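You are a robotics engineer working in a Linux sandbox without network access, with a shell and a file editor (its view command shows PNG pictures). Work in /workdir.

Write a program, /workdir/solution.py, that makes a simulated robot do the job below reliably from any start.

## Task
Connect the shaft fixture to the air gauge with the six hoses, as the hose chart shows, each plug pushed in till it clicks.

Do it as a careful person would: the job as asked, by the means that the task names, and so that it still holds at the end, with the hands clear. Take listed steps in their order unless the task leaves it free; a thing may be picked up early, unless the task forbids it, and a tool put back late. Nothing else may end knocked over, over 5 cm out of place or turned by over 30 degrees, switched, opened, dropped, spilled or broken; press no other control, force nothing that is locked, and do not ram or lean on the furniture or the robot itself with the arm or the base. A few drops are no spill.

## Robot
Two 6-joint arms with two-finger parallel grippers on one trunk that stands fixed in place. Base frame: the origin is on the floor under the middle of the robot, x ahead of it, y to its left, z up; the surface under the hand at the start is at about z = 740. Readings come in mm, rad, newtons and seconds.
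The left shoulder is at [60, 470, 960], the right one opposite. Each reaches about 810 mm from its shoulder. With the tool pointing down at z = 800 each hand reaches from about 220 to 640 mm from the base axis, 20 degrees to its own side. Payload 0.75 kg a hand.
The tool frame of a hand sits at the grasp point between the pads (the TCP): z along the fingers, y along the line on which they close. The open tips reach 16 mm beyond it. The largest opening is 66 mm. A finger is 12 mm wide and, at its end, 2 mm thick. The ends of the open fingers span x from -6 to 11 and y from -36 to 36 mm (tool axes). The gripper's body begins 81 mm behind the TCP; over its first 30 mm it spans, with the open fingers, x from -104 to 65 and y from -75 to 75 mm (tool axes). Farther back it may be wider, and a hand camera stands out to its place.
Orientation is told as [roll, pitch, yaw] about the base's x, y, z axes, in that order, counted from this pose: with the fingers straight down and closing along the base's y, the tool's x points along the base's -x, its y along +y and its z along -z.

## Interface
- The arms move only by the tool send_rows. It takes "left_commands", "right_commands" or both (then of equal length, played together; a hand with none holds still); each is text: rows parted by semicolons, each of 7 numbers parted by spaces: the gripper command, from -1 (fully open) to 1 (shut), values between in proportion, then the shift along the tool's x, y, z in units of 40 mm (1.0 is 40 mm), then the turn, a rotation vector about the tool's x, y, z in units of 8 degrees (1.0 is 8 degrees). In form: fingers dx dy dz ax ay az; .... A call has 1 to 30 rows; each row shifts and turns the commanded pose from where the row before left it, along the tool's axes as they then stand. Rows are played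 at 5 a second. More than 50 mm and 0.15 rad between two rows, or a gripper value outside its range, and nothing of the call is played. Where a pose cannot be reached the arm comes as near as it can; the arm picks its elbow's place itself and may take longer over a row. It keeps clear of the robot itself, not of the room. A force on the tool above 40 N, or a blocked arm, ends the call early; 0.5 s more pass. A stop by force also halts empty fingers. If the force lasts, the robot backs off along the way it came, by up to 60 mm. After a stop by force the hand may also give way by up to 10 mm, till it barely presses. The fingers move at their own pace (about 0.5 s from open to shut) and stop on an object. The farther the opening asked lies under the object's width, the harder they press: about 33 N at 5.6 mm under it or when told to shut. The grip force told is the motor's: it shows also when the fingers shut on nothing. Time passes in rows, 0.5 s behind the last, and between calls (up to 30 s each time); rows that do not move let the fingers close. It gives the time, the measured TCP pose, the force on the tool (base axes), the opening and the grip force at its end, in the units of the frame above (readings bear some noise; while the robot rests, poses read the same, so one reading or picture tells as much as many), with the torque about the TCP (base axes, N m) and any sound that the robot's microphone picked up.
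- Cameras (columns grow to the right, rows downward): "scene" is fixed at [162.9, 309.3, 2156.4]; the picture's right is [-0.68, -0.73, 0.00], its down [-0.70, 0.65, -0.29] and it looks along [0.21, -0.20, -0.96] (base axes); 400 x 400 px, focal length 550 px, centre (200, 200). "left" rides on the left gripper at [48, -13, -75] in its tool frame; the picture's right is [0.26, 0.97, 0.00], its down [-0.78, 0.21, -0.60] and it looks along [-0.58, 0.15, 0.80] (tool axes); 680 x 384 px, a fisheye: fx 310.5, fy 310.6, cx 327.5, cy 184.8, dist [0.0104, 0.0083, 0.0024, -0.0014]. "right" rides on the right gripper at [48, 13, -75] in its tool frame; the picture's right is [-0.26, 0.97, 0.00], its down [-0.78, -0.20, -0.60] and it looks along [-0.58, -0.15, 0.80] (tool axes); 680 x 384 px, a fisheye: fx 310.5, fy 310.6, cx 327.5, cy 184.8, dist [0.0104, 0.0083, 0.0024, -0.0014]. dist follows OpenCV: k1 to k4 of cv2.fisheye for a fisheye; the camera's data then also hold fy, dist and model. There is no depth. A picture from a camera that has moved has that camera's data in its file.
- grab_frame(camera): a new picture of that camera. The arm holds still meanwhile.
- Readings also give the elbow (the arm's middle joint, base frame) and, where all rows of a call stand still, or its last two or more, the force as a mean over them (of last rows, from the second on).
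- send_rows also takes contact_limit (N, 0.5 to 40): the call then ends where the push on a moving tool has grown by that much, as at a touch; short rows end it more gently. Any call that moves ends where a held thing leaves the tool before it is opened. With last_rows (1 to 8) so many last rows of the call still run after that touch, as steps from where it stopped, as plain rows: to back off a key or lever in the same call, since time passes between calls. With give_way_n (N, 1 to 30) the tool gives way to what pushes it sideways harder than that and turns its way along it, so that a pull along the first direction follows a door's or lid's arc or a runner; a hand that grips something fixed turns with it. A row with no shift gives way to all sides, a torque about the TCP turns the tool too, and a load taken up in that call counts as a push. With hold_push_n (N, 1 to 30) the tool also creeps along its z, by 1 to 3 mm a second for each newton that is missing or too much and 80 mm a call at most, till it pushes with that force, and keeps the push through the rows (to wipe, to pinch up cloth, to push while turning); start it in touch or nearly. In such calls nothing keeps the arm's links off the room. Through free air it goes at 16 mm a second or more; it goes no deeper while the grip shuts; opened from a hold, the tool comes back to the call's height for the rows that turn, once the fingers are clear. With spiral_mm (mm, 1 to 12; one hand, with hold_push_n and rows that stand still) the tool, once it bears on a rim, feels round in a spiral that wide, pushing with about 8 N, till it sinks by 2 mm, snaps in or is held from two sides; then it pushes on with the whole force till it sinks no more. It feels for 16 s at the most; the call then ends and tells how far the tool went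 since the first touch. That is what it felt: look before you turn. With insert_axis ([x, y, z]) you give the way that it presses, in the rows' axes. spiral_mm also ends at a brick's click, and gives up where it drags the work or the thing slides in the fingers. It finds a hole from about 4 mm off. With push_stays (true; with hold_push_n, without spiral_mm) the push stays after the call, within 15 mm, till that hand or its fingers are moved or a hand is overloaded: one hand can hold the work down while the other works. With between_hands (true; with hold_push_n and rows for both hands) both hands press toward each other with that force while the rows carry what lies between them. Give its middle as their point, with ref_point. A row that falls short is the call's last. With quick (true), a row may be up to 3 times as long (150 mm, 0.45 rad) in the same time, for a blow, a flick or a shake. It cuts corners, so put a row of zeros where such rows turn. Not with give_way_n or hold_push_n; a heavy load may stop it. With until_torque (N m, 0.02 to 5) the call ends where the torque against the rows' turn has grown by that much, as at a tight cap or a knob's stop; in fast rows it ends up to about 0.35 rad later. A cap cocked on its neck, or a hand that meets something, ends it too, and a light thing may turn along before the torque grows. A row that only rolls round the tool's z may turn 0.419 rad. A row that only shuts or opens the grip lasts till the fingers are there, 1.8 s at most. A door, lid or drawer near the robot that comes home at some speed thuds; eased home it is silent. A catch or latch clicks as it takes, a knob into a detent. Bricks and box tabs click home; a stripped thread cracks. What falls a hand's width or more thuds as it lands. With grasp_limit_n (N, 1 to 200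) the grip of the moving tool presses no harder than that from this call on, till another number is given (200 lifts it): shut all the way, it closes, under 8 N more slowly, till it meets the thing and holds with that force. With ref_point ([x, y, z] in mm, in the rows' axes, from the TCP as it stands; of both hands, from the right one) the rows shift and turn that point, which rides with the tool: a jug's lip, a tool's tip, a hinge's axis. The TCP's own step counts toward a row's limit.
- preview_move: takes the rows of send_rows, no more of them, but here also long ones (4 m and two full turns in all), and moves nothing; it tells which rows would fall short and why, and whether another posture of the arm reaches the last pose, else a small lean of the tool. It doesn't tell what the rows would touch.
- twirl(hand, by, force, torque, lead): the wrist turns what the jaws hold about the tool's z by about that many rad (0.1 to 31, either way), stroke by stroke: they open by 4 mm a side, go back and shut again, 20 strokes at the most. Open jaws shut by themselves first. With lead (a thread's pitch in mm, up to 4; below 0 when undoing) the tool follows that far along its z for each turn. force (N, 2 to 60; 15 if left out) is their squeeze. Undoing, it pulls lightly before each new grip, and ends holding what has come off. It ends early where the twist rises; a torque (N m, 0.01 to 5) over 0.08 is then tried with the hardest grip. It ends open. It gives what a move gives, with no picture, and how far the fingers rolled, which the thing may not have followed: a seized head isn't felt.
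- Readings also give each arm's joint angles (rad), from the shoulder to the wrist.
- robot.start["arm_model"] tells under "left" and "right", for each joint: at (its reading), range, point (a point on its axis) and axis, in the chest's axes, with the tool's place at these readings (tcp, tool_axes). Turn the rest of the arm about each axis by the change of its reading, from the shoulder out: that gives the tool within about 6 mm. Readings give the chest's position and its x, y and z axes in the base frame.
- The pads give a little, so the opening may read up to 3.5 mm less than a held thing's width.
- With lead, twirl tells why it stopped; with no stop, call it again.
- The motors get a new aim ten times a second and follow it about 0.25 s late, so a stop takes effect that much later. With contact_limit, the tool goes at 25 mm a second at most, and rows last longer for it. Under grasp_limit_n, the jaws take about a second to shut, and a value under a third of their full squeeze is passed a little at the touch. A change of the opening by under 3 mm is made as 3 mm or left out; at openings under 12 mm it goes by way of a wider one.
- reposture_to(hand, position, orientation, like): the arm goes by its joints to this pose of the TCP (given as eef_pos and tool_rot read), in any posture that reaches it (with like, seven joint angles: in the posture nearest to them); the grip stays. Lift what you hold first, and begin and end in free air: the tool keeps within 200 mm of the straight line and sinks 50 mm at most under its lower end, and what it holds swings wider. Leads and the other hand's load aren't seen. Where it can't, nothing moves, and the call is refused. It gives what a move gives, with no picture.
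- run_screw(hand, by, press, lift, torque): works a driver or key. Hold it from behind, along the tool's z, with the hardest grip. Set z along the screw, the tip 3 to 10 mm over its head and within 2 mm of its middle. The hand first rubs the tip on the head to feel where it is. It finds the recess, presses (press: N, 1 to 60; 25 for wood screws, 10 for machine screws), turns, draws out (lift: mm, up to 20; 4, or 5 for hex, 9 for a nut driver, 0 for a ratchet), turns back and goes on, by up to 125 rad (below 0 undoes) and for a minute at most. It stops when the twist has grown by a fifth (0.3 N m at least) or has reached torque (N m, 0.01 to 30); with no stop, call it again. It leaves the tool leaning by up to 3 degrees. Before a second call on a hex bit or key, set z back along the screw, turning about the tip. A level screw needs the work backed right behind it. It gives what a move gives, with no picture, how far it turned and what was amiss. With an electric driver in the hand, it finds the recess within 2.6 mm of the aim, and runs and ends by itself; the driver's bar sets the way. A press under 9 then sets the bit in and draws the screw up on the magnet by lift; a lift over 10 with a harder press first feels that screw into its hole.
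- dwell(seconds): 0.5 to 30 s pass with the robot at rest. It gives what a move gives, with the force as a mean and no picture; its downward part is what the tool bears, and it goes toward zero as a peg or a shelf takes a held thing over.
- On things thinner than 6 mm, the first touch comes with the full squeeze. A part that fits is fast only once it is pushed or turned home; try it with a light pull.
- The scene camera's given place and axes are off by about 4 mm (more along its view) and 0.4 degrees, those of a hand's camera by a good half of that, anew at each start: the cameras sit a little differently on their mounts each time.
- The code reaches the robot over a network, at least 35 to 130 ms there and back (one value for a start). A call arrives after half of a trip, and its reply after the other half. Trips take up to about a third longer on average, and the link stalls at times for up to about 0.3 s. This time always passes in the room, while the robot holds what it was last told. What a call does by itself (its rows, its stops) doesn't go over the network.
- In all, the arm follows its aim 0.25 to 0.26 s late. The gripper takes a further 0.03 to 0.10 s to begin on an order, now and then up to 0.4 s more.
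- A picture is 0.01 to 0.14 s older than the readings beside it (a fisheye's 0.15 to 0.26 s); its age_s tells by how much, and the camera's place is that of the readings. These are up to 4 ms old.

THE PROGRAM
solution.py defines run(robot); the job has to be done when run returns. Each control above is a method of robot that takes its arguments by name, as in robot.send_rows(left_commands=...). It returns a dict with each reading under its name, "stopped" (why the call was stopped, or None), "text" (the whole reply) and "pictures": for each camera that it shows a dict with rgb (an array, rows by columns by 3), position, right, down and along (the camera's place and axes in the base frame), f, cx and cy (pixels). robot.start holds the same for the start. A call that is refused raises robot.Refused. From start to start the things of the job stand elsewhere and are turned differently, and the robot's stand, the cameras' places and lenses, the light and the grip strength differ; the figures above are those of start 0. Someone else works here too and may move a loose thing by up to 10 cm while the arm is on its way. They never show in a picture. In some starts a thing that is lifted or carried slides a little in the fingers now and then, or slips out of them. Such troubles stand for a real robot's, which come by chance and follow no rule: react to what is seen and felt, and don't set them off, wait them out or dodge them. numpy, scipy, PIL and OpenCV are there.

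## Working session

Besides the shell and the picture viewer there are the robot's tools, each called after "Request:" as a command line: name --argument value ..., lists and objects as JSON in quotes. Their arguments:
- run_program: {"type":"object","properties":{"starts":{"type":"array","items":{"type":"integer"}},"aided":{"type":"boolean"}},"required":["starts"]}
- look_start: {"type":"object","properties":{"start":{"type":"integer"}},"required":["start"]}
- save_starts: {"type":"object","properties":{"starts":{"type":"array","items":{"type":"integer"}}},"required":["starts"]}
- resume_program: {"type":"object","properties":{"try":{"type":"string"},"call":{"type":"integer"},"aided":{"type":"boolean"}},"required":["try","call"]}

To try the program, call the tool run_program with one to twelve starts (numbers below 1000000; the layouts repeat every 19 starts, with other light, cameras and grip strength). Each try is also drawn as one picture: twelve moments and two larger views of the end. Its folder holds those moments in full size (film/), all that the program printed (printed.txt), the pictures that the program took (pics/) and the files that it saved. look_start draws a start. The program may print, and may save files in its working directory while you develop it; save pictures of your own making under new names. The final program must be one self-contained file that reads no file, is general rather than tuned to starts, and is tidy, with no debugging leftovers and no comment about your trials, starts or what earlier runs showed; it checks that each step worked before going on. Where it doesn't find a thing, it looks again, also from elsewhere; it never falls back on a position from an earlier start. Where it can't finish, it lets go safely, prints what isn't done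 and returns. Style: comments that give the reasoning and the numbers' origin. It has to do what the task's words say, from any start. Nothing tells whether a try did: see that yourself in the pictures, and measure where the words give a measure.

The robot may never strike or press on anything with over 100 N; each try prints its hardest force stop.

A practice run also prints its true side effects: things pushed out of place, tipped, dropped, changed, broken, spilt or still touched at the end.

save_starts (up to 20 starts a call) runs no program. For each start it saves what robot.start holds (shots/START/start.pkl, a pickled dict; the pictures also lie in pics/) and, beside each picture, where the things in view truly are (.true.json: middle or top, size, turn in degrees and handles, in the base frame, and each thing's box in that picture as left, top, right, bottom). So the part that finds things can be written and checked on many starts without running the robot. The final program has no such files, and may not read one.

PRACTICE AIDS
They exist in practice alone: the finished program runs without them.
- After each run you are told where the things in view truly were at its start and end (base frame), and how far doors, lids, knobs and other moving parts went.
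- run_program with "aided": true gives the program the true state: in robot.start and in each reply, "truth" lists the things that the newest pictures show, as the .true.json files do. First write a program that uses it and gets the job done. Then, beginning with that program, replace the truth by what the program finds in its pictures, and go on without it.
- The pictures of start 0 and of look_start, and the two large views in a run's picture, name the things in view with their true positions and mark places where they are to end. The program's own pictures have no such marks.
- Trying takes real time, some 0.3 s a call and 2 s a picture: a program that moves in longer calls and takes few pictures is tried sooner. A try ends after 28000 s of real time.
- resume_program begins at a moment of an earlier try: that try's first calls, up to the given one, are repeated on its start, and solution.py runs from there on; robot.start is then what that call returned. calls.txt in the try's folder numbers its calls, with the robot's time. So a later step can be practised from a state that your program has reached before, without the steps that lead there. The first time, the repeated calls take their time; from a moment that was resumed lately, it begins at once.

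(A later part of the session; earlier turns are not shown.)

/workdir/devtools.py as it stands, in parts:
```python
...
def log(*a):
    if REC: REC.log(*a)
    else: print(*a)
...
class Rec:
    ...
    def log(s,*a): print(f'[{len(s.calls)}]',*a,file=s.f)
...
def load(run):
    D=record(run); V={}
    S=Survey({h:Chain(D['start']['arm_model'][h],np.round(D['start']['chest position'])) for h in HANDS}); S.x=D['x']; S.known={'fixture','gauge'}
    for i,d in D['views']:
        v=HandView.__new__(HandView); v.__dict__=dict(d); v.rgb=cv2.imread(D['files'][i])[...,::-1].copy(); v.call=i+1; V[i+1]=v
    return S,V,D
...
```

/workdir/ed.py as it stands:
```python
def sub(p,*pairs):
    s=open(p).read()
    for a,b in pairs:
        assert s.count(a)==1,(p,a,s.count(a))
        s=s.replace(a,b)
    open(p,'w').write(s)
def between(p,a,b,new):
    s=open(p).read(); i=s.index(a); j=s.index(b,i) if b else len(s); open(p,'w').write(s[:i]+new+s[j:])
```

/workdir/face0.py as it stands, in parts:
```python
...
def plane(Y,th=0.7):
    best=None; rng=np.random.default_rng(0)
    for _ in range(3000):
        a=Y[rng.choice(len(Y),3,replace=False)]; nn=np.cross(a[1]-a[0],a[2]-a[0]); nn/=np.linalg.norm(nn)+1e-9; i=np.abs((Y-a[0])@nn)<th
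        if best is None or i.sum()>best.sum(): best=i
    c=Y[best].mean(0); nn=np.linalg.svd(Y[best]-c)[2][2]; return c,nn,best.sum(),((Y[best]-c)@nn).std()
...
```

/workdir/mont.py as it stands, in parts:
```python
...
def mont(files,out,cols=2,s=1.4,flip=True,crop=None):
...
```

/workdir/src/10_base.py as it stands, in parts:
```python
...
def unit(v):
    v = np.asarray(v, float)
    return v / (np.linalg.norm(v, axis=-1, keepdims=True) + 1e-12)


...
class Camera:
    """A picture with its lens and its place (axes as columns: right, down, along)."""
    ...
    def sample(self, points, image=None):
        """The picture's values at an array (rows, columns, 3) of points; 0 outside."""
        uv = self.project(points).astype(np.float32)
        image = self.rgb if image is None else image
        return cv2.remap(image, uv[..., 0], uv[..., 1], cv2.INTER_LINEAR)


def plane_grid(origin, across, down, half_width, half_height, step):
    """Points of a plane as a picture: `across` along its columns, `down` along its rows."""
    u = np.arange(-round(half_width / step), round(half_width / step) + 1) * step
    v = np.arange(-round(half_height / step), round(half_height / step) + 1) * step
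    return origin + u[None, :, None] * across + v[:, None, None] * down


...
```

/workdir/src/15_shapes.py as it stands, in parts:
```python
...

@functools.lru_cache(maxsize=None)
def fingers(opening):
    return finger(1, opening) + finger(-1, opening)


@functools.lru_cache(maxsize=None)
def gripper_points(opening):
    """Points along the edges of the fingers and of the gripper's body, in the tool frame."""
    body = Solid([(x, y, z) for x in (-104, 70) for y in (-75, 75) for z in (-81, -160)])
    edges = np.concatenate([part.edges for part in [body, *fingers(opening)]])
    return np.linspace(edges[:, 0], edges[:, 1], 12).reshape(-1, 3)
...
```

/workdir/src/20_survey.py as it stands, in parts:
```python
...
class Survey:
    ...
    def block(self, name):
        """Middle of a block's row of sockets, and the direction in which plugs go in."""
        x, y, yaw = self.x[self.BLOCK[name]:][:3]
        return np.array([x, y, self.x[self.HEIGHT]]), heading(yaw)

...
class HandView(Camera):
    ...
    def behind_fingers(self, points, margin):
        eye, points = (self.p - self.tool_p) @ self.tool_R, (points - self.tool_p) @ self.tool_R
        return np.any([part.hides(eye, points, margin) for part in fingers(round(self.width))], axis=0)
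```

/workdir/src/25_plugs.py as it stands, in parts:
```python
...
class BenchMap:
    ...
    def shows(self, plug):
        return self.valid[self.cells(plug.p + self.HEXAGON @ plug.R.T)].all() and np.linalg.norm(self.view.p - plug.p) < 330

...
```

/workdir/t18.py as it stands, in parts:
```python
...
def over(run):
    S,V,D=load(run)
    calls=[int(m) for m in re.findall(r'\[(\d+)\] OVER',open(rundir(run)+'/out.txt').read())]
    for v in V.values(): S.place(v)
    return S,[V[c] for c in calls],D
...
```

```bash
cd /workdir; cat dev.py devtools.py flow.py res.py summ.py show.py ed.py t18.py; ls
```

```text
import glob, pickle, json, sys, time, os
for _f in sorted(glob.glob('/workdir/src/*.py')): exec(compile(open(_f).read(),_f,'exec'))
exec(open('/workdir/devtools.py').read())
import glob, pickle, json, sys, time, os, traceback
np.set_printoptions(precision=2,suppress=True,linewidth=200)
REC=None
def log(*a):
    if REC: REC.log(*a)
    else: print(*a)
def _strip(r):
    r=dict(r)
    if r.get('pictures'): r['pictures']={c:{k:v for k,v in d.items() if k!='rgb'} for c,d in r['pictures'].items()}
    return r
def _png(rgb): return cv2.imencode('.png',np.asarray(rgb)[...,:3],[cv2.IMWRITE_PNG_COMPRESSION,1])[1]
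def rundir(run): return glob.glob(f'/workdir/runs/{run}*')[0]
class Rec:
    """Wraps the robot, records every call; can first replay an earlier try's replies."""
    def __init__(s,robot,replay=None,upto=10**9,out='out.txt'):
        global REC; REC=s
        s.r=robot; s.calls=[]; s.f=open(out,'w',buffering=1); s.views=[]; s.old=[]; s.files={}
        s.Refused=robot.Refused if robot else RuntimeError
        if replay:
            D=record(replay); s.old=D['calls'][:upto]; s.start=D['start']; s.files=D['files']
        else: s.start=robot.start
    def __getattr__(s,n):
        def f(**k):
            i=len(s.calls)
            if i<len(s.old):
                n0,k0,r=s.old[i]
                if n0!=n: raise SystemExit(f'replay differs at {i+1}: {n0} {n}')
                if k0!=k and not getattr(s,'warned',0) is True: s.warned=True; s.log('REPLAY ARGS DIFFER')
                s.calls.append((n0,k0,r)); r=_strip(r)
                if n=='grab_frame': r['pictures'][k['camera']]['rgb']=cv2.imread(s.files[i])[...,::-1].copy()
                return r
            if s.r is None: raise SystemExit('end of replay')
            r=getattr(s.r,n)(**k); s.calls.append((n,k,_strip(r))); return r
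        return f
    def log(s,*a): print(f'[{len(s.calls)}]',*a,file=s.f)
    def save(s,rig=None):
        pickle.dump({'start':s.start,'calls':s.calls,'files':{i:f for i,f in s.files.items() if i<len(s.old)},'views':[(i,{k:x for k,x in v.__dict__.items() if k not in('rgb','log_rgb')}) for i,v in s.views],'x':rig and rig.survey.x},open('rec.pkl','wb'))
def record(run):
    d=rundir(run); D=pickle.load(open(d+'/rec.pkl','rb'))
    new=[i for i,c in enumerate(D['calls']) if c[0]=='grab_frame' and i not in D['files']]
    F=sorted(glob.glob(d+'/pics/*.png'),key=lambda f:int(os.path.basename(f).split('_')[0])); F=F[len(F)-len(new):]
    D['files'].update(zip(new,F)); return D
_look=Arm.look
def look(arm,*a):
    v=_look(arm,*a)
    if REC: REC.views.append((len(REC.calls)-1,v))
    return v
Arm.look=look
def load(run):
    D=record(run); V={}
    S=Survey({h:Chain(D['start']['arm_model'][h],np.round(D['start']['chest position'])) for h in HANDS}); S.x=D['x']; S.known={'fixture','gauge'}
    for i,d in D['views']:
        v=HandView.__new__(HandView); v.__dict__=dict(d); v.rgb=cv2.imread(D['files'][i])[...,::-1].copy(); v.call=i+1; V[i+1]=v
    return S,V,D
def status(arm):
    p,R=arm.pose(); r=arm.rig.readings
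    return f"{arm.hand[0]} t={r['clock']} p={p.round(1)} rpy={np.degrees(Rotation.from_matrix(R@TOOL_DOWN).as_euler('xyz')).round(1)} F={arm.reading('force')} w={arm.reading('width')} {r['stopped'] or ''} {r.get('heard') or ''}"
def draw(view,sets,box=None,s=4,gamma=0.7):
    """sets: list of (pieces in world, colour)."""
    a=(255*(view.rgb/255.)**gamma).astype(np.uint8)[...,::-1]
    if box is None:
        c=view.project(sets[0][0].reshape(-1,3)); c=(c.max(0)+c.min(0))/2; box=(int(c[0]-55),int(c[1]-70),110,140)
    M=np.array([[s,0,-box[0]*s],[0,s,-box[1]*s]],float); a=cv2.warpAffine(a,M,(int(box[2]*s),int(box[3]*s)),flags=cv2.INTER_CUBIC)
    for P,col in sets:
        if col is None: continue
        for u in (view.project(P)-box[:2])*s: cv2.line(a,tuple((u[0]*16).astype(int).tolist()),tuple((u[1]*16).astype(int).tolist()),col,1,cv2.LINE_AA,4)
    return np.ascontiguousarray(a[::-1,::-1])
def trace(tag,arm,**k):
    r=arm.rig.readings; p,R=arm.pose()
    log(tag,arm.hand[0],f"t={r['clock']:.0f}",' '.join(f'{a}={np.round(b,2 if a in("q","strength") else 1) if not isinstance(b,str) else b}' for a,b in k.items()),f"F={arm.reading('force')} w={arm.reading('width')}",r.get('heard') or '')
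def checkpoint(job,name=None):
    if REC is None or REC.r is None and name is None: return
    job.origin=None
    robot=job.rig.robot; job.rig.robot=None; rd=job.rig.readings; job.rig.readings=_strip(rd)
    try: pickle.dump(job,open(name or f'ck{len(REC.calls)}.pkl','wb'))
    finally: job.rig.robot=robot; job.rig.readings=rd
def restore(robot,run,call):
    job=pickle.load(open(f'{rundir(run)}/ck{call}.pkl','rb')); job.rig.robot=robot; return job
HandView.__getstate__=lambda v:{k:x for k,x in v.__dict__.items() if k not in('rgb','log_rgb')}
import sys; sys.path.insert(0,'/workdir')
from dev import *
def run(robot):
    robot=Rec(robot); job=Job(robot); rig=job.rig
    try:
        job.prepare()
        log('=====','start'); checkpoint(job)
        job.work()
        job.use(job.arms[0]); job.use(job.arms[1]); job.use(job.arms[0])
    except Exception: log(traceback.format_exc())
    finally: robot.save(rig); print(len(rig.survey.filled),len(job.clicked))
import sys
run,call,body=sys.argv[1],sys.argv[2],(sys.argv[3] if len(sys.argv)>3 else "job.work()")
open('/workdir/solution.py','w').write(f'''import sys; sys.path.insert(0,'/workdir')
from dev import *
def run(robot):
    robot=Rec(robot); job=restore(robot,'{run}',{call}); rig=job.rig; rig.readings=robot.start
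    job.__dict__.setdefault('doubts',[])
    try:
        {body}
    except Exception: log(traceback.format_exc())
    finally: robot.save(rig); print(len(rig.survey.filled),len(job.clicked))
''')
import sys,re,glob
for d in sorted(glob.glob(f'/workdir/runs/{sys.argv[1]}*')):
    print(d.split('/')[-1]); line=''
    for l in open(d+'/out.txt'):
        m=re.match(r'\[(\d+)\] (\S+)(.*)',l)
        if not m: print('   ',l.rstrip()[:200]); continue
        c,k,r=m.groups()
        if k=='=====': print(line); line=f' [{c}]{r}:'
        elif k=='SETBACK': line+=' !'+r[:70]
        elif k=='shut': line+=' '+r[1]+'G'+re.search(r'w=(\S+)',r)[1]
        elif k=='put': line+=' put'
        elif k=='poked': line+=' p'
        elif k=='push' and 'snap' in r: line+=' snap@'+re.search(r'F=(\d+)',r)[1]+' d='+re.search(r'tip=\[\s*(\S+)',r)[1]
        elif k in('done','NOCLICK'): line+=' '+k
        elif k in ('note',): line+=' {'+r.strip()[:90]+'}'
    print(line)
from dev import *
from mont import mont
def show(run,calls=None,last=6,cols=3,s=0.93,crop=None):
    S,V,D=load(run); ims=[]
    for c in calls or sorted(V)[-last:]:
        c=min(V,key=lambda k:abs(k-c)); v=V[c]; sets=[]
        if hasattr(v,'hold'): p,R=v.hold; sets.append((p+plug_edges(v,p,R)@R.T,(255,0,255)))
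        a=draw(v,sets or [(None,None)],crop or (0,0,680,384),s,0.8); cv2.putText(a,str(c),(3,16),0,.6,(0,255,0),2); ims.append(a)
    mont(ims,'v/a.png',cols,1,flip=False)
if __name__=='__main__':
    show(sys.argv[1],[int(a) for a in sys.argv[2:]] or None)
def sub(p,*pairs):
    s=open(p).read()
    for a,b in pairs:
        assert s.count(a)==1,(p,a,s.count(a))
        s=s.replace(a,b)
    open(p,'w').write(s)
def between(p,a,b,new):
    s=open(p).read(); i=s.index(a); j=s.index(b,i) if b else len(s); open(p,'w').write(s[:i]+new+s[j:])
from dev import *
from mont import mont
import re
def over(run):
    S,V,D=load(run)
    calls=[int(m) for m in re.findall(r'\[(\d+)\] OVER',open(rundir(run)+'/out.txt').read())]
    for v in V.values(): S.place(v)
    return S,[V[c] for c in calls],D
if __name__=='__main__':
    S,O,D=over(sys.argv[1])
    mont([v.rgb[...,::-1].copy() for v in O],'v/a.png',3,0.95)
__pycache__
aims.py
ba.py
ba2.py
calls.py
dev.py
devtools.py
ed.py
face0.py
flow.py
fr.py
hist.py
lib0.py
mont.py
old
pics
pushes.py
res.py
runs
shots
show.py
solution.py
src
start0
summ.py
t1.py
t10.py
t11.py
t12.py
t13.py
t14.py
t15.py
t16.py
t17.py
t18.py
t19.py
t2.py
t20.py
t21.py
t22.py
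t23.py
t24.py
t25.py
t26.py
t27.py
t3.py
t30.py
t31.py
t4.py
t40.py
t41.py
t42.py
t43.py
t5.py
t6.py
t7.py
t8.py
t9.py
v
```

```bash
cd /workdir; cat mont.py; cat > t44.py <<'E'
from t18 import *
ims=[]
for st in range(24,32):
    S,O,D=over(f'013_start{st}')
    if st==24:
        for v in O: print(v.hand,v.tool_p.round(),v.p.round(),v.R[:,2].round(2))
    ims.append(O[0].rgb[::-1,::-1,::-1].copy())
mont(ims[:6],'v/a.png',2,1,flip=False)
E
python t44.py; cat shots/*/000_left.true.json 2>/dev/null | head -c 1500; ls shots shots/0 shots/0/pics
```

```text
import sys, cv2, numpy as np
def mont(files,out,cols=2,s=1.4,flip=True,crop=None):
    ims=[]
    for f in files:
        a=cv2.imread(f) if isinstance(f,str) else f
        if flip and a.shape[1]==680: a=a[::-1,::-1]
        if crop: a=a[crop[1]:crop[3],crop[0]:crop[2]]
        a=cv2.resize(a,None,fx=s,fy=s,interpolation=cv2.INTER_CUBIC)
        if isinstance(f,str): cv2.putText(a,f.split('/')[-1][:-4],(3,14),0,0.5,(0,255,0),1)
        ims.append(a)
    H=max(a.shape[0] for a in ims); W=max(a.shape[1] for a in ims)
    ims=[cv2.copyMakeBorder(a,0,H-a.shape[0],0,W-a.shape[1],0) for a in ims]
    while len(ims)%cols: ims.append(np.zeros_like(ims[0]))
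    cv2.imwrite(out,np.vstack([np.hstack(ims[i:i+cols]) for i in range(0,len(ims),cols)]))
if __name__=='__main__':
    mont(sys.argv[4:],sys.argv[1],int(sys.argv[2]),float(sys.argv[3]))
left [359.  39. 998.] [ 293.   28. 1057.] [ 0.8   0.15 -0.58]
left [ 349.   38. 1001.] [ 304.   27. 1077.] [ 0.58  0.15 -0.8 ]
left [ 361.  299. 1005.] [ 315.  289. 1081.] [ 0.59  0.15 -0.79]
left [401. 378. 888.] [356. 366. 964.] [ 0.58  0.16 -0.8 ]
left [389. 200. 879.] [342. 189. 954.] [ 0.6   0.15 -0.78]
left [379.  40. 878.] [331.  28. 952.] [ 0.61  0.16 -0.78]
right [361. -39. 999.] [ 290.  -26. 1057.] [ 0.8  -0.16 -0.59]
right [ 351.  -41. 1002.] [ 302.  -28. 1078.] [ 0.58 -0.15 -0.8 ]
right [ 360. -301. 1004.] [ 311. -288. 1080.] [ 0.58 -0.15 -0.8 ]
right [ 399. -381.  888.] [ 350. -368.  964.] [ 0.57 -0.15 -0.81]
right [ 389. -200.  879.] [ 338. -187.  954.] [ 0.6  -0.15 -0.79]
right [378. -40. 878.] [327. -28. 953.] [ 0.6  -0.15 -0.78]
shots:
0
1
10
11
12
13
14
15
16
17
18
2
3
4
5
6
7
8
9

shots/0:
pics
start.pkl

shots/0/pics:
000_left.json
000_left.png
000_left.true.json
000_right.json
000_right.png
000_right.true.json
000_scene.json
000_scene.png
000_scene.true.json
```

View /workdir/v/a.png

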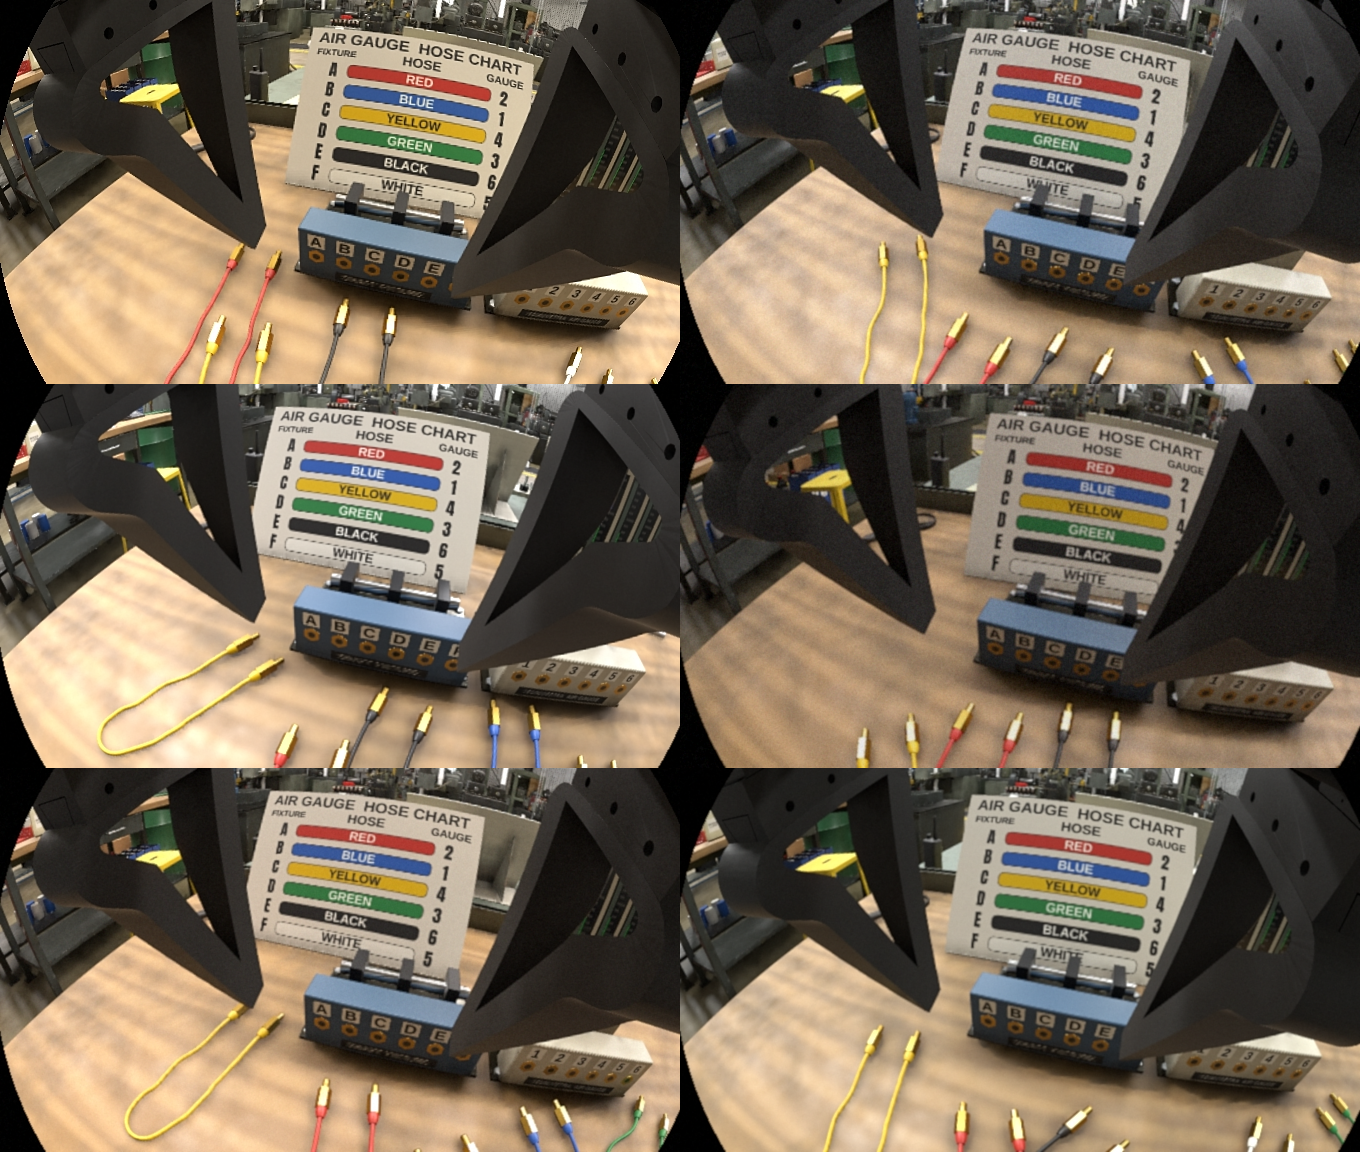

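```bash
cd /workdir; python - <<'E'
import json
for k in (0,5,6,7):
    d=json.load(open(f'shots/{k}/pics/000_scene.true.json'))
    L=d if isinstance(d,list) else d.get('things',d)
    for t in (L if isinstance(L,list) else L.values()):
        s=json.dumps(t)
        if 'chart' in s.lower() or 'fixture' in s.lower() or 'card' in s.lower(): print(k,s[:260])
E
cat > t44.py <<'E'
from t18 import *
ims=[]
for st in (24,27,28,30):
    S,O,D=over(f'013_start{st}')
    for v in (O[0],O[6]):
        m,inw=S.block('fixture')
        g=plane_grid(m+240*inw+110*UP,np.cross(inw,UP),-unit(UP+0.25*inw),220,150,1.0)
        ims.append(v.sample(g)[...,::-1].copy())
mont(ims,'v/a.png',4,0.8,flip=False)
E
python t44.py
```

```text
(no output)
```

View /workdir/v/a.png

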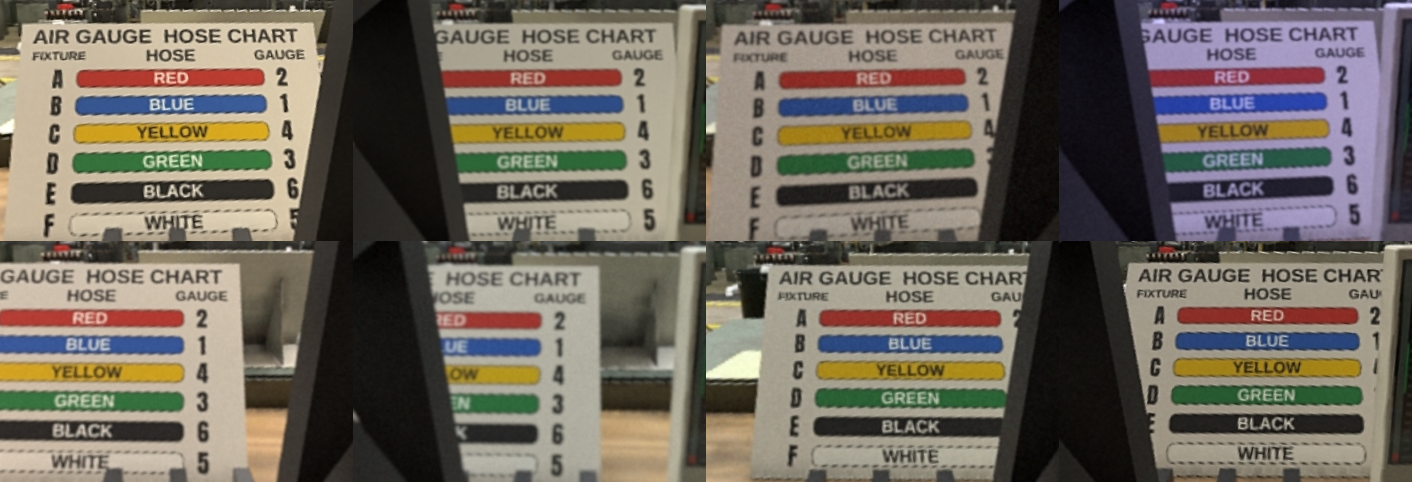

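```bash
cd /workdir; cat > t45.py <<'E'
from dev import *
from mont import mont
ims=[]
for k in range(19):
    st=pickle.load(open(f'shots/{k}/start.pkl','rb')); c=Camera(st['pictures']['scene'])
    g=plane_grid(np.array([720,-40,900.]),np.array([0,-1.,0]),np.array([-1.,0,0]),400,200,2.4)
    a=c.sample(g)[...,::-1].copy(); cv2.putText(a,str(k),(3,14),0,.5,(0,255,0),1); ims.append(a)
mont(ims,'v/a.png',4,1,flip=False)
E
python t45.py
```

```text
(no output)
```

View /workdir/v/a.png

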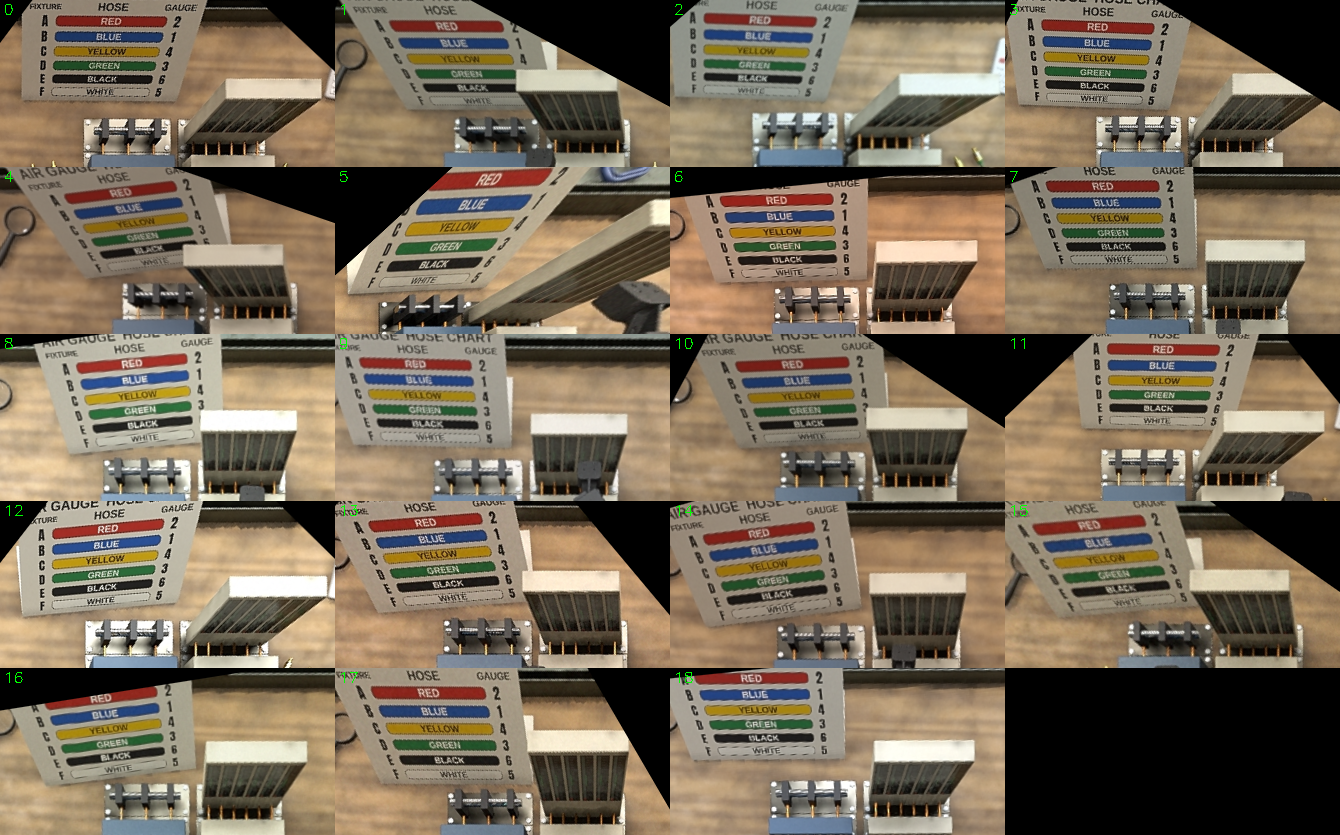

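```bash
cd /workdir; cat > src/37_chart.py <<'E'
# How much darker than the paper each bar is printed, in red, green and blue (as logarithms).
# The white bar is only an outline; it gets the letter and the number that are left over.
INKS = {"red": (0.1, 1.1, 1.0), "blue": (1.1, 0.6, 0.1), "yellow": (0.0, 0.2, 1.1),
        "green": (1.1, 0.4, 0.8), "black": (1.0, 1.0, 1.0)}


def chart_bars(view, grid):
    """The chart's filled bars in a view laid flat on `grid`: colour -> left and right end."""
    flat = view.sample(grid, view.log_rgb)
    ink = cv2.morphologyEx(flat, cv2.MORPH_BLACKHAT, np.ones((27, 1), np.uint8))
    count, labels, stats, _ = cv2.connectedComponentsWithStats(((ink.max(-1) > 0.45) & view.shows(grid)).astype(np.uint8), connectivity=4)
    bars = {}
    for k in sorted(np.flatnonzero(stats[:, cv2.CC_STAT_AREA] > 500)[1:], key=lambda k: stats[k, cv2.CC_STAT_AREA]):
        points = grid[labels == k]
        middle = points.mean(0)
        axes = np.linalg.svd(points - middle, full_matrices=False)[2]
        along, across = ((points - middle) @ axes[:2].T * [-np.sign(axes[0, 1]), 1]).T
        length, thickness = np.ptp(along), np.ptp(across)
        if length > 100 and 16 < thickness < 36 and abs(axes[0, 1]) > 0.9 and len(points) * 1.5 ** 2 > 0.6 * length * thickness:
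            tint = unit(np.median(ink[labels == k], axis=0))
            colour = max(INKS, key=lambda colour: unit(INKS[colour]) @ tint)
            log(colour, np.median(ink[labels == k], axis=0), length.round(), thickness.round(), len(points) * 1.5 ** 2 / length / thickness)
            bars[colour] = middle - np.sign(axes[0, 1]) * np.outer([along.min(), along.max()], axes[0])
    return bars
E
cat > t44.py <<'E'
from t18 import *
ims=[]; G={}
for st in range(24,32):
    S,O,D=over(f'013_start{st}')
    for v in (O[0],O[6]):
        m,inw=S.block('fixture')
        g=plane_grid(m+260*inw+110*UP,np.cross(inw,UP),-unit(UP+0.4*inw),330,190,1.5)
        import dev; dev.log=(lambda *a:None) if st>25 else print
        B=chart_bars(v,g)
        print(st,v.hand,{c:round(float(np.linalg.norm(b[1]-b[0]))) for c,b in B.items()})
        for side in (0,1):
            if len(B)<4: continue
            ends=np.array([b[side] for b in B.values()]); down=np.linalg.svd(ends-ends.mean(0))[2][0]; down*=-np.sign(down[2])
            for c,b in B.items():
                al=(b[1]-b[0])/240; L=np.linalg.norm(al)
                if v.hand=='right' : continue
                ctr=b[side]+(2*side-1)*25*al
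                gg=plane_grid(ctr,al,down*L,16,20,0.5)
                if v.behind_fingers(gg[::10,::8],2).any() or L<0.85: continue
                a=v.sample(gg,v.log_rgb).mean(-1); G.setdefault((side,c),[]).append((a-a.min())/np.ptp(a))
rows=[np.hstack([np.mean(G[side,c],0) for c in INKS]) for side in (0,1)]
cv2.imwrite('v/a.png',cv2.resize(np.vstack(rows)*255,None,fx=3,fy=3)); print({k:len(v) for k,v in G.items()})
E
python t44.py
```

```text
red [0.16 1.02 1.06] 246.0 24.0 0.892566415498938
blue [1.13 0.7  0.15] 248.0 25.0 0.8823497489763942
green [1.13 0.46 0.86] 254.0 26.0 0.8569150243400753
black [1.27 1.26 1.21] 255.0 26.0 0.891098049565844
yellow [0.08 0.21 1.24] 252.0 26.0 0.9710519266005598
24 left {'red': 246, 'blue': 248, 'green': 254, 'black': 255, 'yellow': 252}
green [1.06 0.45 0.84] 215.0 25.0 0.8098239389846891
black [1.21 1.2  1.17] 209.0 25.0 0.8584819264986676
red [0.16 1.01 1.03] 233.0 22.0 0.8734088358528224
blue [1.1  0.7  0.14] 227.0 24.0 0.8685321383810758
yellow [0.09 0.2  1.23] 221.0 25.0 0.9870701320641997
24 right {'green': 215, 'black': 209, 'red': 233, 'blue': 227, 'yellow': 221}
red [0.16 0.99 1.01] 251.0 23.0 0.8929688939859804
blue [1.09 0.69 0.14] 254.0 25.0 0.8658682862719973
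green [1.1  0.45 0.83] 260.0 26.0 0.831798605608212
black [1.24 1.23 1.17] 263.0 26.0 0.8793780423652586
yellow [0.07 0.19 1.2 ] 258.0 25.0 0.9756135605175349
25 left {'red': 251, 'blue': 254, 'green': 260, 'black': 263, 'yellow': 258}
black [1.12 0.99 0.87] 198.0 18.0 0.7608922017421826
green [1.06 0.46 0.84] 159.0 26.0 0.782101330397957
black [1.25 1.24 1.19] 153.0 26.0 0.8728749940293121
red [0.15 0.99 1.02] 179.0 23.0 0.8536495932850875
blue [1.06 0.69 0.15] 171.0 25.0 0.8508640272329406
yellow [0.12 0.22 1.17] 165.0 26.0 0.9662041940720215
25 right {'black': 153, 'green': 159, 'red': 179, 'blue': 171, 'yellow': 165}
26 left {'red': 242, 'blue': 243, 'green': 249, 'black': 251, 'yellow': 248}
26 right {'black': 134, 'green': 142, 'red': 162, 'blue': 155, 'yellow': 149}
27 left {'red': 243, 'blue': 246, 'green': 251, 'black': 254, 'yellow': 249}
27 right {'black': 207, 'green': 211, 'red': 227, 'blue': 221, 'yellow': 217}
28 left {'red': 243, 'blue': 246, 'green': 251, 'black': 254, 'yellow': 249}
28 right {'red': 107, 'green': 105, 'blue': 123, 'yellow': 117}
29 left {'red': 251, 'blue': 254, 'green': 260, 'black': 261, 'yellow': 258}
29 right {'green': 174, 'black': 169, 'red': 191, 'blue': 186, 'yellow': 181}
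30 left {'red': 237, 'blue': 240, 'green': 242, 'black': 236, 'yellow': 243}
30 right {'black': 246, 'red': 236, 'blue': 239, 'green': 243, 'yellow': 242}
31 left {'red': 249, 'blue': 252, 'green': 258, 'black': 260, 'yellow': 255}
31 right {'green': 143, 'blue': 156, 'black': 140, 'red': 164, 'yellow': 152}
{(0, 'red'): 8, (0, 'blue'): 8, (0, 'green'): 8, (0, 'black'): 7, (0, 'yellow'): 8, (1, 'red'): 6, (1, 'blue'): 5, (1, 'green'): 4, (1, 'yellow'): 4, (1, 'black'): 3}[ WARN:0@3.638] global loadsave.cpp:1063 imwrite_ Unsupported depth image for selected encoder is fallbacked to CV_8U.
```

View /workdir/v/a.png

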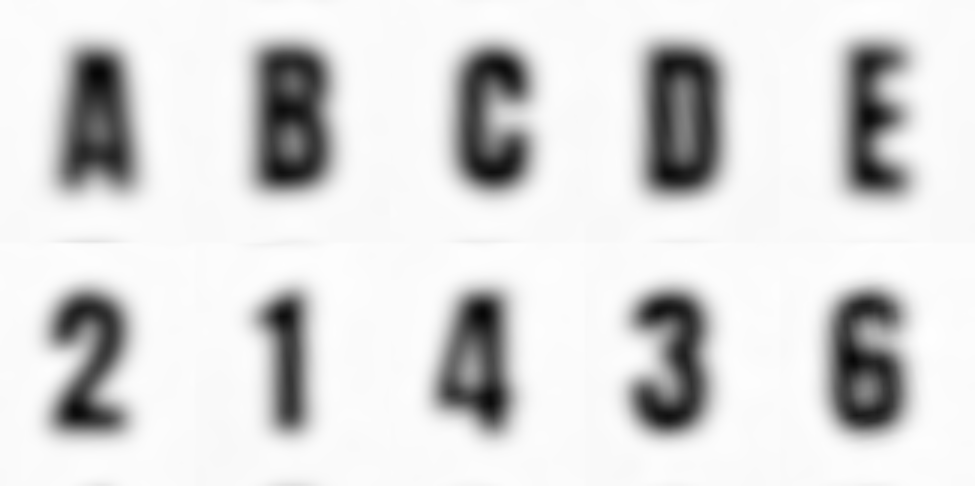

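```bash
cd /workdir; cat > src/37_chart.py <<'E'
# How much darker than the paper each bar is printed, in red, green and blue (as logarithms).
# The white bar is only an outline; it gets the letter and the number that are left over.
INKS = {"red": (0.15, 1.0, 1.0), "blue": (1.1, 0.7, 0.15), "yellow": (0.1, 0.2, 1.2),
        "green": (1.1, 0.45, 0.85), "black": (1.2, 1.2, 1.2)}
# The chart's condensed type, A to F and 1 to 6, as pen strokes on a grid of 5 x 9 points.
LETTERS = ("08 20 48 36 16", "08 00 30 41 43 34 04 34 45 47 38 08", "42 41 30 10 01 07 18 38 47 46",
           "00 30 41 47 38 08 00", "30 00 04 34 04 08 38", "30 00 04 34 04 08")
DIGITS = ("11 20 28", "02 01 10 30 41 43 06 08 48", "02 01 10 30 41 43 34 24 34 45 47 38 18 07 06",
          "38 30 06 46", "40 00 04 13 33 44 47 38 18 07 06", "41 30 10 01 07 18 38 47 44 33 13 04")


def glyph(stroke):
    """In units of which a bar is 240 long: 24 high, 12.5 wide, and blurred like a picture."""
    image = np.full((8 * 29, 8 * 19), 255, np.uint8)
    points = (np.array([[int(x), int(y)] for x, y in stroke.split()]) - [2, 4]) * [2.15, 2.55] + [9.5, 14.5]
    cv2.polylines(image, [np.rint(8 * points).astype(np.int32)], False, 0, 8 * 4)
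    return cv2.GaussianBlur(image.astype(np.float32), (0, 0), 8 * 1.4)[2::4, 2::4]


def chart_plane(survey):
    """The chart stands some 260 mm behind the fixture's face and leans back by about 25 degrees."""
    middle, inward = survey.block("fixture")
    return middle + 260 * inward + 110 * UP, np.cross(inward, UP), -unit(UP + 0.47 * inward)


def chart_bars(view, plane):
    """The chart's filled bars in a view laid flat on a plane: colour -> left and right end."""
    step = 1.5
    grid = plane_grid(*plane, 350, 190, step)
    ink = cv2.morphologyEx(view.sample(grid, view.log_rgb), cv2.MORPH_BLACKHAT, np.ones((27, 1), np.uint8))
    inked = (ink.max(-1) > 0.45) & view.shows(grid)
    _, labels, stats, _ = cv2.connectedComponentsWithStats(inked.astype(np.uint8), connectivity=4)
    areas, bars = stats[:, cv2.CC_STAT_AREA] * step ** 2, {}
    for k in sorted(np.flatnonzero(areas > 1500)[1:], key=lambda k: areas[k]):
        points = grid[labels == k]
        middle = points.mean(0)
        axes = np.linalg.svd(points - middle, full_matrices=False)[2][:2]
        axes *= np.sign(axes[0] @ plane[1])
        along, across = axes @ (points - middle).T
        if axes[0] @ plane[1] > 0.9 and 19 < np.ptp(across) < 34 and areas[k] > 0.75 * np.ptp(along) * np.ptp(across):
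            tint = np.median(ink[labels == k], axis=0)
            colour = max(INKS, key=lambda colour: unit(INKS[colour]) @ tint)
            bars[colour] = middle + np.outer([along.min(), along.max()], axes[0])
    return bars


def glyph_scores(view, bars):
    """How well each letter matches left of each bar, and each digit right of it; 0 where that
    place is hidden. The indices: side, colour, glyph."""
    scores = np.zeros((2, len(COLOURS), 6))
    whole = {colour: ends for colour, ends in bars.items() if 215 < np.linalg.norm(ends[1] - ends[0]) < 290}
    if len(whole) < 3:
        return scores
    for side, strokes in enumerate((LETTERS, DIGITS)):
        column = np.array([ends[side] for ends in whole.values()])
        down = np.linalg.svd(column - column.mean(0))[2][0]
        for colour, ends in whole.items():
            along = (ends[1] - ends[0]) / 240
            grid = plane_grid(ends[side] + 25 * (2 * side - 1) * along, along,
                              -np.sign(down[2]) * down * np.linalg.norm(along), 13, 17, 0.5)
            patch = view.sample(grid, view.log_rgb).mean(-1)
            match = np.array([cv2.matchTemplate(patch, glyph(stroke), cv2.TM_CCOEFF_NORMED).max() for stroke in strokes])
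            if match.max() > 0.8:
                scores[side, COLOURS.index(colour)] = match - match.mean()
    return scores


def best_order(scores):
    """Each colour gets a glyph of its own. Gives these, and the lead over the next best choice."""
    orders = np.array(list(itertools.permutations(range(6))))
    totals = scores[np.arange(6), orders].sum(1)
    second, best = np.argsort(totals)[-2:]
    return orders[best].tolist(), totals[best] - totals[second]
E
cat > t44.py <<'E'
from t18 import *
for st in range(24,32):
    S,O,D=over(f'013_start{st}')
    for v in (O[0],O[6]):
        B=chart_bars(v,chart_plane(S)); sc=glyph_scores(v,B)
        print(st,v.hand,[round(float(np.linalg.norm(B[c][1]-B[c][0]))) if c in B else 0 for c in INKS],[(''.join(map(str,best_order(s)[0])),round(best_order(s)[1],2),int((abs(s).sum(1)>0).sum())) for s in sc])
        if st in(24,31) and v.hand=='left': print(np.hstack(sc))
E
python t44.py
```

```text
24 left [246, 248, 252, 251, 252] [('012345', np.float64(0.08), 5), ('103254', np.float64(0.07), 5)]
[[ 0.16  0.03 -0.09 -0.04 -0.04 -0.02 -0.04  0.19  0.1  -0.09 -0.1  -0.06]
 [-0.04  0.13 -0.03  0.04 -0.02 -0.07  0.31 -0.15 -0.    0.12 -0.15 -0.14]
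 [-0.07  0.03  0.13  0.05 -0.08 -0.07  0.07 -0.18 -0.05  0.2  -0.07  0.02]
 [-0.12  0.14  0.03  0.12 -0.07 -0.11 -0.03 -0.01  0.16 -0.05 -0.06 -0.01]
 [-0.02 -0.05 -0.08 -0.15  0.19  0.1  -0.09 -0.1  -0.01  0.02  0.06  0.12]
 [ 0.    0.    0.    0.    0.    0.    0.    0.    0.    0.    0.    0.  ]]
24 right [233, 227, 221, 212, 206] [('543210', np.float64(0.0), 0), ('103542', np.float64(0.0), 3)]
25 left [254, 255, 257, 258, 260] [('012345', np.float64(0.08), 5), ('103254', np.float64(0.06), 5)]
25 right [179, 171, 165, 157, 152] [('543210', np.float64(0.0), 0), ('543210', np.float64(0.0), 0)]
26 left [243, 245, 248, 248, 249] [('012345', np.float64(0.04), 5), ('103254', np.float64(0.06), 5)]
26 right [162, 155, 147, 141, 132] [('543210', np.float64(0.0), 0), ('543210', np.float64(0.0), 0)]
27 left [245, 246, 248, 251, 251] [('012345', np.float64(0.07), 5), ('103425', np.float64(0.0), 2)]
27 right [227, 222, 217, 209, 204] [('543210', np.float64(0.0), 0), ('103245', np.float64(0.0), 3)]
28 left [245, 246, 249, 249, 252] [('012345', np.float64(0.01), 5), ('103254', np.float64(0.05), 5)]
28 right [122, 123, 117, 104, 99] [('543210', np.float64(0.0), 0), ('543210', np.float64(0.0), 0)]
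29 left [252, 254, 257, 257, 258] [('012345', np.float64(0.08), 5), ('103254', np.float64(0.05), 5)]
29 right [194, 185, 180, 0, 168] [('543210', np.float64(0.0), 0), ('543210', np.float64(0.0), 0)]
30 left [237, 240, 242, 240, 233] [('012345', np.float64(0.08), 5), ('543210', np.float64(0.0), 0)]
30 right [239, 239, 242, 243, 243] [('012345', np.float64(0.0), 4), ('103425', np.float64(0.0), 2)]
31 left [252, 252, 254, 255, 257] [('012345', np.float64(0.08), 5), ('103254', np.float64(0.06), 5)]
[[ 0.18  0.03 -0.1  -0.05 -0.04 -0.02 -0.02  0.16  0.09 -0.08 -0.1  -0.06]
 [-0.04  0.12 -0.05  0.03 -0.01 -0.05  0.32 -0.15 -0.04  0.14 -0.15 -0.13]
 [-0.07  0.04  0.13  0.06 -0.08 -0.08  0.09 -0.18 -0.05  0.21 -0.08  0.01]
 [-0.12  0.13  0.01  0.13 -0.05 -0.1   0.02 -0.04  0.14 -0.01 -0.08 -0.02]
 [-0.02 -0.04 -0.08 -0.15  0.19  0.1  -0.11 -0.11 -0.    0.03  0.07  0.13]
 [ 0.    0.    0.    0.    0.    0.    0.    0.    0.    0.    0.    0.  ]]
31 right [164, 156, 150, 143, 137] [('543210', np.float64(0.0), 0), ('543210', np.float64(0.0), 0)]
```

```bash
cd /workdir; python - <<'E'
from ed import *
between('src/37_chart.py','def glyph(','def chart_plane','''@functools.lru_cache(maxsize=None)
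def glyphs(stroke):
    """In units of which a bar is 240 long: 24 high and 12 wide; more and less blurred."""
    image = np.full((8 * 29, 8 * 19), 255, np.uint8)
    points = (np.array([[int(x), int(y)] for x, y in stroke.split()]) - [2, 4]) * [2.0, 2.55] + [9.5, 14.5]
    cv2.polylines(image, [np.rint(8 * points).astype(np.int32)], False, 0, 8 * 4)
    return [cv2.GaussianBlur(image.astype(np.float32), (0, 0), 8 * blur)[2::4, 2::4] for blur in (1.2, 1.7, 2.3)]


''')
sub('src/37_chart.py',('''            patch = view.sample(grid, view.log_rgb).mean(-1)
            match = np.array([cv2.matchTemplate(patch, glyph(stroke), cv2.TM_CCOEFF_NORMED).max() for stroke in strokes])
            if match.max() > 0.8:
                scores[side, COLOURS.index(colour)] = match - match.mean()
''','''            patch = view.sample(grid).astype(np.float32).mean(-1)
            misfit = 1 - np.array([max(cv2.matchTemplate(patch, glyph, cv2.TM_CCOEFF_NORMED).max() for glyph in glyphs(stroke))
                                   for stroke in strokes])
            log(side,colour,misfit)
            if misfit.min() < 0.12:
                scores[side, COLOURS.index(colour)] = -np.log(misfit)
'''))
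E
cat > t44.py <<'E'
from t18 import *
import dev
for st in range(24,32):
    S,O,D=over(f'013_start{st}')
    for v in (O[0],):
        dev.log=print if st in(28,27) else (lambda *a:None)
        B=chart_bars(v,chart_plane(S)); sc=glyph_scores(v,B)
        print(st,v.hand,[(''.join(map(str,best_order(s)[0])),round(float(best_order(s)[1]),2),int((abs(s).sum(1)>0).sum())) for s in sc])
E
python t44.py
```

```text
24 left [('012345', 0.0, 4), ('103254', 0.0, 4)]
25 left [('012345', 0.8, 5), ('104253', 0.0, 4)]
26 left [('012345', 0.71, 5), ('103254', 0.0, 4)]
0 red [0.08 0.09 0.24 0.13 0.17 0.18]
0 green [0.26 0.04 0.16 0.03 0.23 0.25]
0 blue [0.18 0.02 0.21 0.06 0.18 0.18]
0 black [0.21 0.21 0.24 0.28 0.02 0.11]
0 yellow [0.28 0.13 0.05 0.08 0.26 0.27]
1 red [0.22 0.08 0.12 0.33 0.26 0.23]
1 green [0.7  0.58 0.47 0.6  0.76 0.69]
1 blue [0.01 0.31 0.22 0.17 0.3  0.29]
1 black [0.71 0.64 0.62 0.64 0.69 0.62]
1 yellow [0.44 0.54 0.41 0.27 0.49 0.41]
27 left [('012345', 0.85, 5), ('103254', 0.0, 2)]
0 red [0.06 0.11 0.27 0.16 0.18 0.18]
0 blue [0.16 0.04 0.2  0.08 0.18 0.18]
0 green [0.23 0.04 0.16 0.04 0.21 0.23]
0 black [0.23 0.22 0.22 0.28 0.02 0.11]
0 yellow [0.25 0.15 0.08 0.13 0.25 0.22]
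1 red [0.29 0.06 0.13 0.38 0.31 0.28]
1 blue [0.01 0.29 0.22 0.2  0.31 0.3 ]
1 green [0.26 0.2  0.03 0.32 0.23 0.19]
1 black [0.32 0.28 0.17 0.25 0.09 0.05]
1 yellow [0.2  0.3  0.21 0.1  0.2  0.12]
28 left [('012345', 0.62, 5), ('103254', 0.64, 5)]
29 left [('012345', 1.0, 5), ('103254', 0.67, 5)]
30 left [('012345', 1.0, 5), ('543210', 0.0, 0)]
31 left [('012345', 0.0, 4), ('103254', 0.65, 5)]
```

```bash
cd /workdir; python - <<'E'
from ed import *
sub('src/37_chart.py',('- [2, 4]) * [2.0, 2.55]','- [4, 4]) * [1.2, 2.55]'),('on a grid of 5 x 9 points','on a grid of 9 x 9 points'),('            log(side,colour,misfit)\n','            PATCHES.append((side,colour,patch,misfit))\n'))
between('src/37_chart.py','LETTERS =','@functools','''LETTERS = ("08 30 50 88 76 16", "18 10 60 71 73 54 14 64 75 77 68 18", "72 71 60 20 11 17 28 68 77 76",
           "10 60 71 77 68 18 10", "60 10 14 54 14 18 68", "60 10 14 54 14 18")
DIGITS = ("21 40 48", "12 11 20 60 71 73 16 18 78", "12 11 20 60 71 73 64 44 64 75 77 68 28 17 16",
          "68 60 06 86", "70 10 14 33 63 74 77 68 28 17 16", "71 60 20 11 17 28 68 77 74 63 33 14")


''')
E
cat > t46.py <<'E'
from t18 import *
import dev
dev.PATCHES=P=[]
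for st in range(24,32):
    S,O,D=over(f'013_start{st}')
    for v in (O[0],O[6]): glyph_scores(v,chart_bars(v,chart_plane(S)))
T={'red':(0,1),'blue':(1,0),'yellow':(2,3),'green':(3,2),'black':(4,5)}
for side,L in enumerate((LETTERS,DIGITS)):
    for c in T:
        pa=[p for s,cc,p,m in P if s==side and cc==c and m[T[c][side]]<0.17]
        def f(st): return np.mean([1-max(cv2.matchTemplate(p,g,cv2.TM_CCOEFF_NORMED).max() for g in glyphs(st)) for p in pa])
        st=L[T[c][side]]; b=b0=f(st)
        for _ in range(3):
            for k in range(len(st.split())):
                for dx,dy in((1,0),(-1,0),(0,1),(0,-1)):
                    w=st.split(); x,y=int(w[k][0])+dx,int(w[k][1])+dy
                    if not(0<=x<=8 and 0<=y<=8): continue
                    n=' '.join(f'{x}{y}' if u==w[k] else u for u in w); e=f(n)
                    if e<b-0.002: st,b=n,e
        print(side,c,len(pa),round(b0,3),round(b,3),st)
E
python t46.py
```

```text
0 red 9 0.031 0.014 08 20 50 78 77 16
0 blue 9 0.027 0.025 18 10 60 71 72 54 14 64 75 77 68 18
0 yellow 9 0.061 0.024 73 71 51 31 11 17 28 68 77 76
0 green 9 0.026 0.026 10 60 71 77 68 18 10
0 black 8 0.021 0.021 60 10 14 54 14 18 68
1 red 10 0.062 0.029 02 12 20 40 71 73 36 08 78
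1 blue 10 0.019 0.017 11 40 48
1 yellow 7 0.099 0.051 88 60 06 88
1 green 6 0.041 0.025 12 11 31 50 71 73 64 44 64 75 77 68 28 17 16
1 black 6 0.055 0.024 81 60 20 11 17 37 58 77 84 54 33 14
```

```bash
cd /workdir; python - <<'E'
from ed import *
between('src/37_chart.py','LETTERS =','@functools','''LETTERS = ("08 30 50 88 77 17", "18 10 60 71 73 54 14 64 75 77 68 18", "73 71 50 30 11 17 28 68 77 76",
           "10 60 71 77 68 18 10", "60 10 14 54 14 18 68", "60 10 14 54 14 18")
DIGITS = ("11 40 48", "02 11 20 50 71 73 26 08 78", "12 11 30 50 71 73 64 44 64 75 77 68 28 17 16",
          "68 60 40 06 07 87", "70 10 14 33 53 74 77 58 28 17 16", "71 60 20 11 17 38 58 77 74 53 33 14")


''')
sub('src/37_chart.py',('misfit.min() < 0.12','misfit.min() < 0.15'))
E
sed -i 's/for _ in range(3):/for _ in range(0):/' t46.py; python t46.py; sed -i 's/^import dev/import dev; dev.PATCHES=[]/; s/for v in (O\[0\],)/for v in (O[0],O[6])/' t44.py; python t44.py
```

```text
0 red 9 0.027 0.027 08 30 50 88 77 17
0 blue 9 0.027 0.027 18 10 60 71 73 54 14 64 75 77 68 18
0 yellow 9 0.043 0.043 73 71 50 30 11 17 28 68 77 76
0 green 9 0.026 0.026 10 60 71 77 68 18 10
0 black 8 0.021 0.021 60 10 14 54 14 18 68
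1 red 10 0.038 0.038 02 11 20 50 71 73 26 08 78
1 blue 10 0.017 0.017 11 40 48
1 yellow 8 0.04 0.04 68 60 40 06 07 87
1 green 6 0.033 0.033 12 11 30 50 71 73 64 44 64 75 77 68 28 17 16
1 black 6 0.043 0.043 71 60 20 11 17 38 58 77 74 53 33 14
24 left [('012345', 1.25, 5), ('103254', 0.59, 5)]
24 right [('543210', 0.0, 0), ('103542', 0.0, 3)]
25 left [('012345', 1.28, 5), ('103254', 0.91, 5)]
25 right [('543210', 0.0, 0), ('543210', 0.0, 0)]
26 left [('012345', 1.33, 5), ('103254', 0.92, 5)]
26 right [('543210', 0.0, 0), ('543210', 0.0, 0)]
27 left [('012345', 1.45, 5), ('103254', 0.0, 2)]
27 right [('543210', 0.0, 0), ('103425', 0.0, 3)]
28 left [('012345', 0.9, 5), ('103254', 0.73, 5)]
28 right [('543210', 0.0, 0), ('543210', 0.0, 0)]
29 left [('012345', 1.5, 5), ('103254', 0.84, 5)]
29 right [('543210', 0.0, 0), ('543210', 0.0, 0)]
30 left [('012345', 1.54, 5), ('543210', 0.0, 0)]
30 right [('012345', 0.0, 4), ('102345', 0.0, 2)]
31 left [('012345', 1.02, 5), ('103254', 0.88, 5)]
31 right [('543210', 0.0, 0), ('543210', 0.0, 0)]
```

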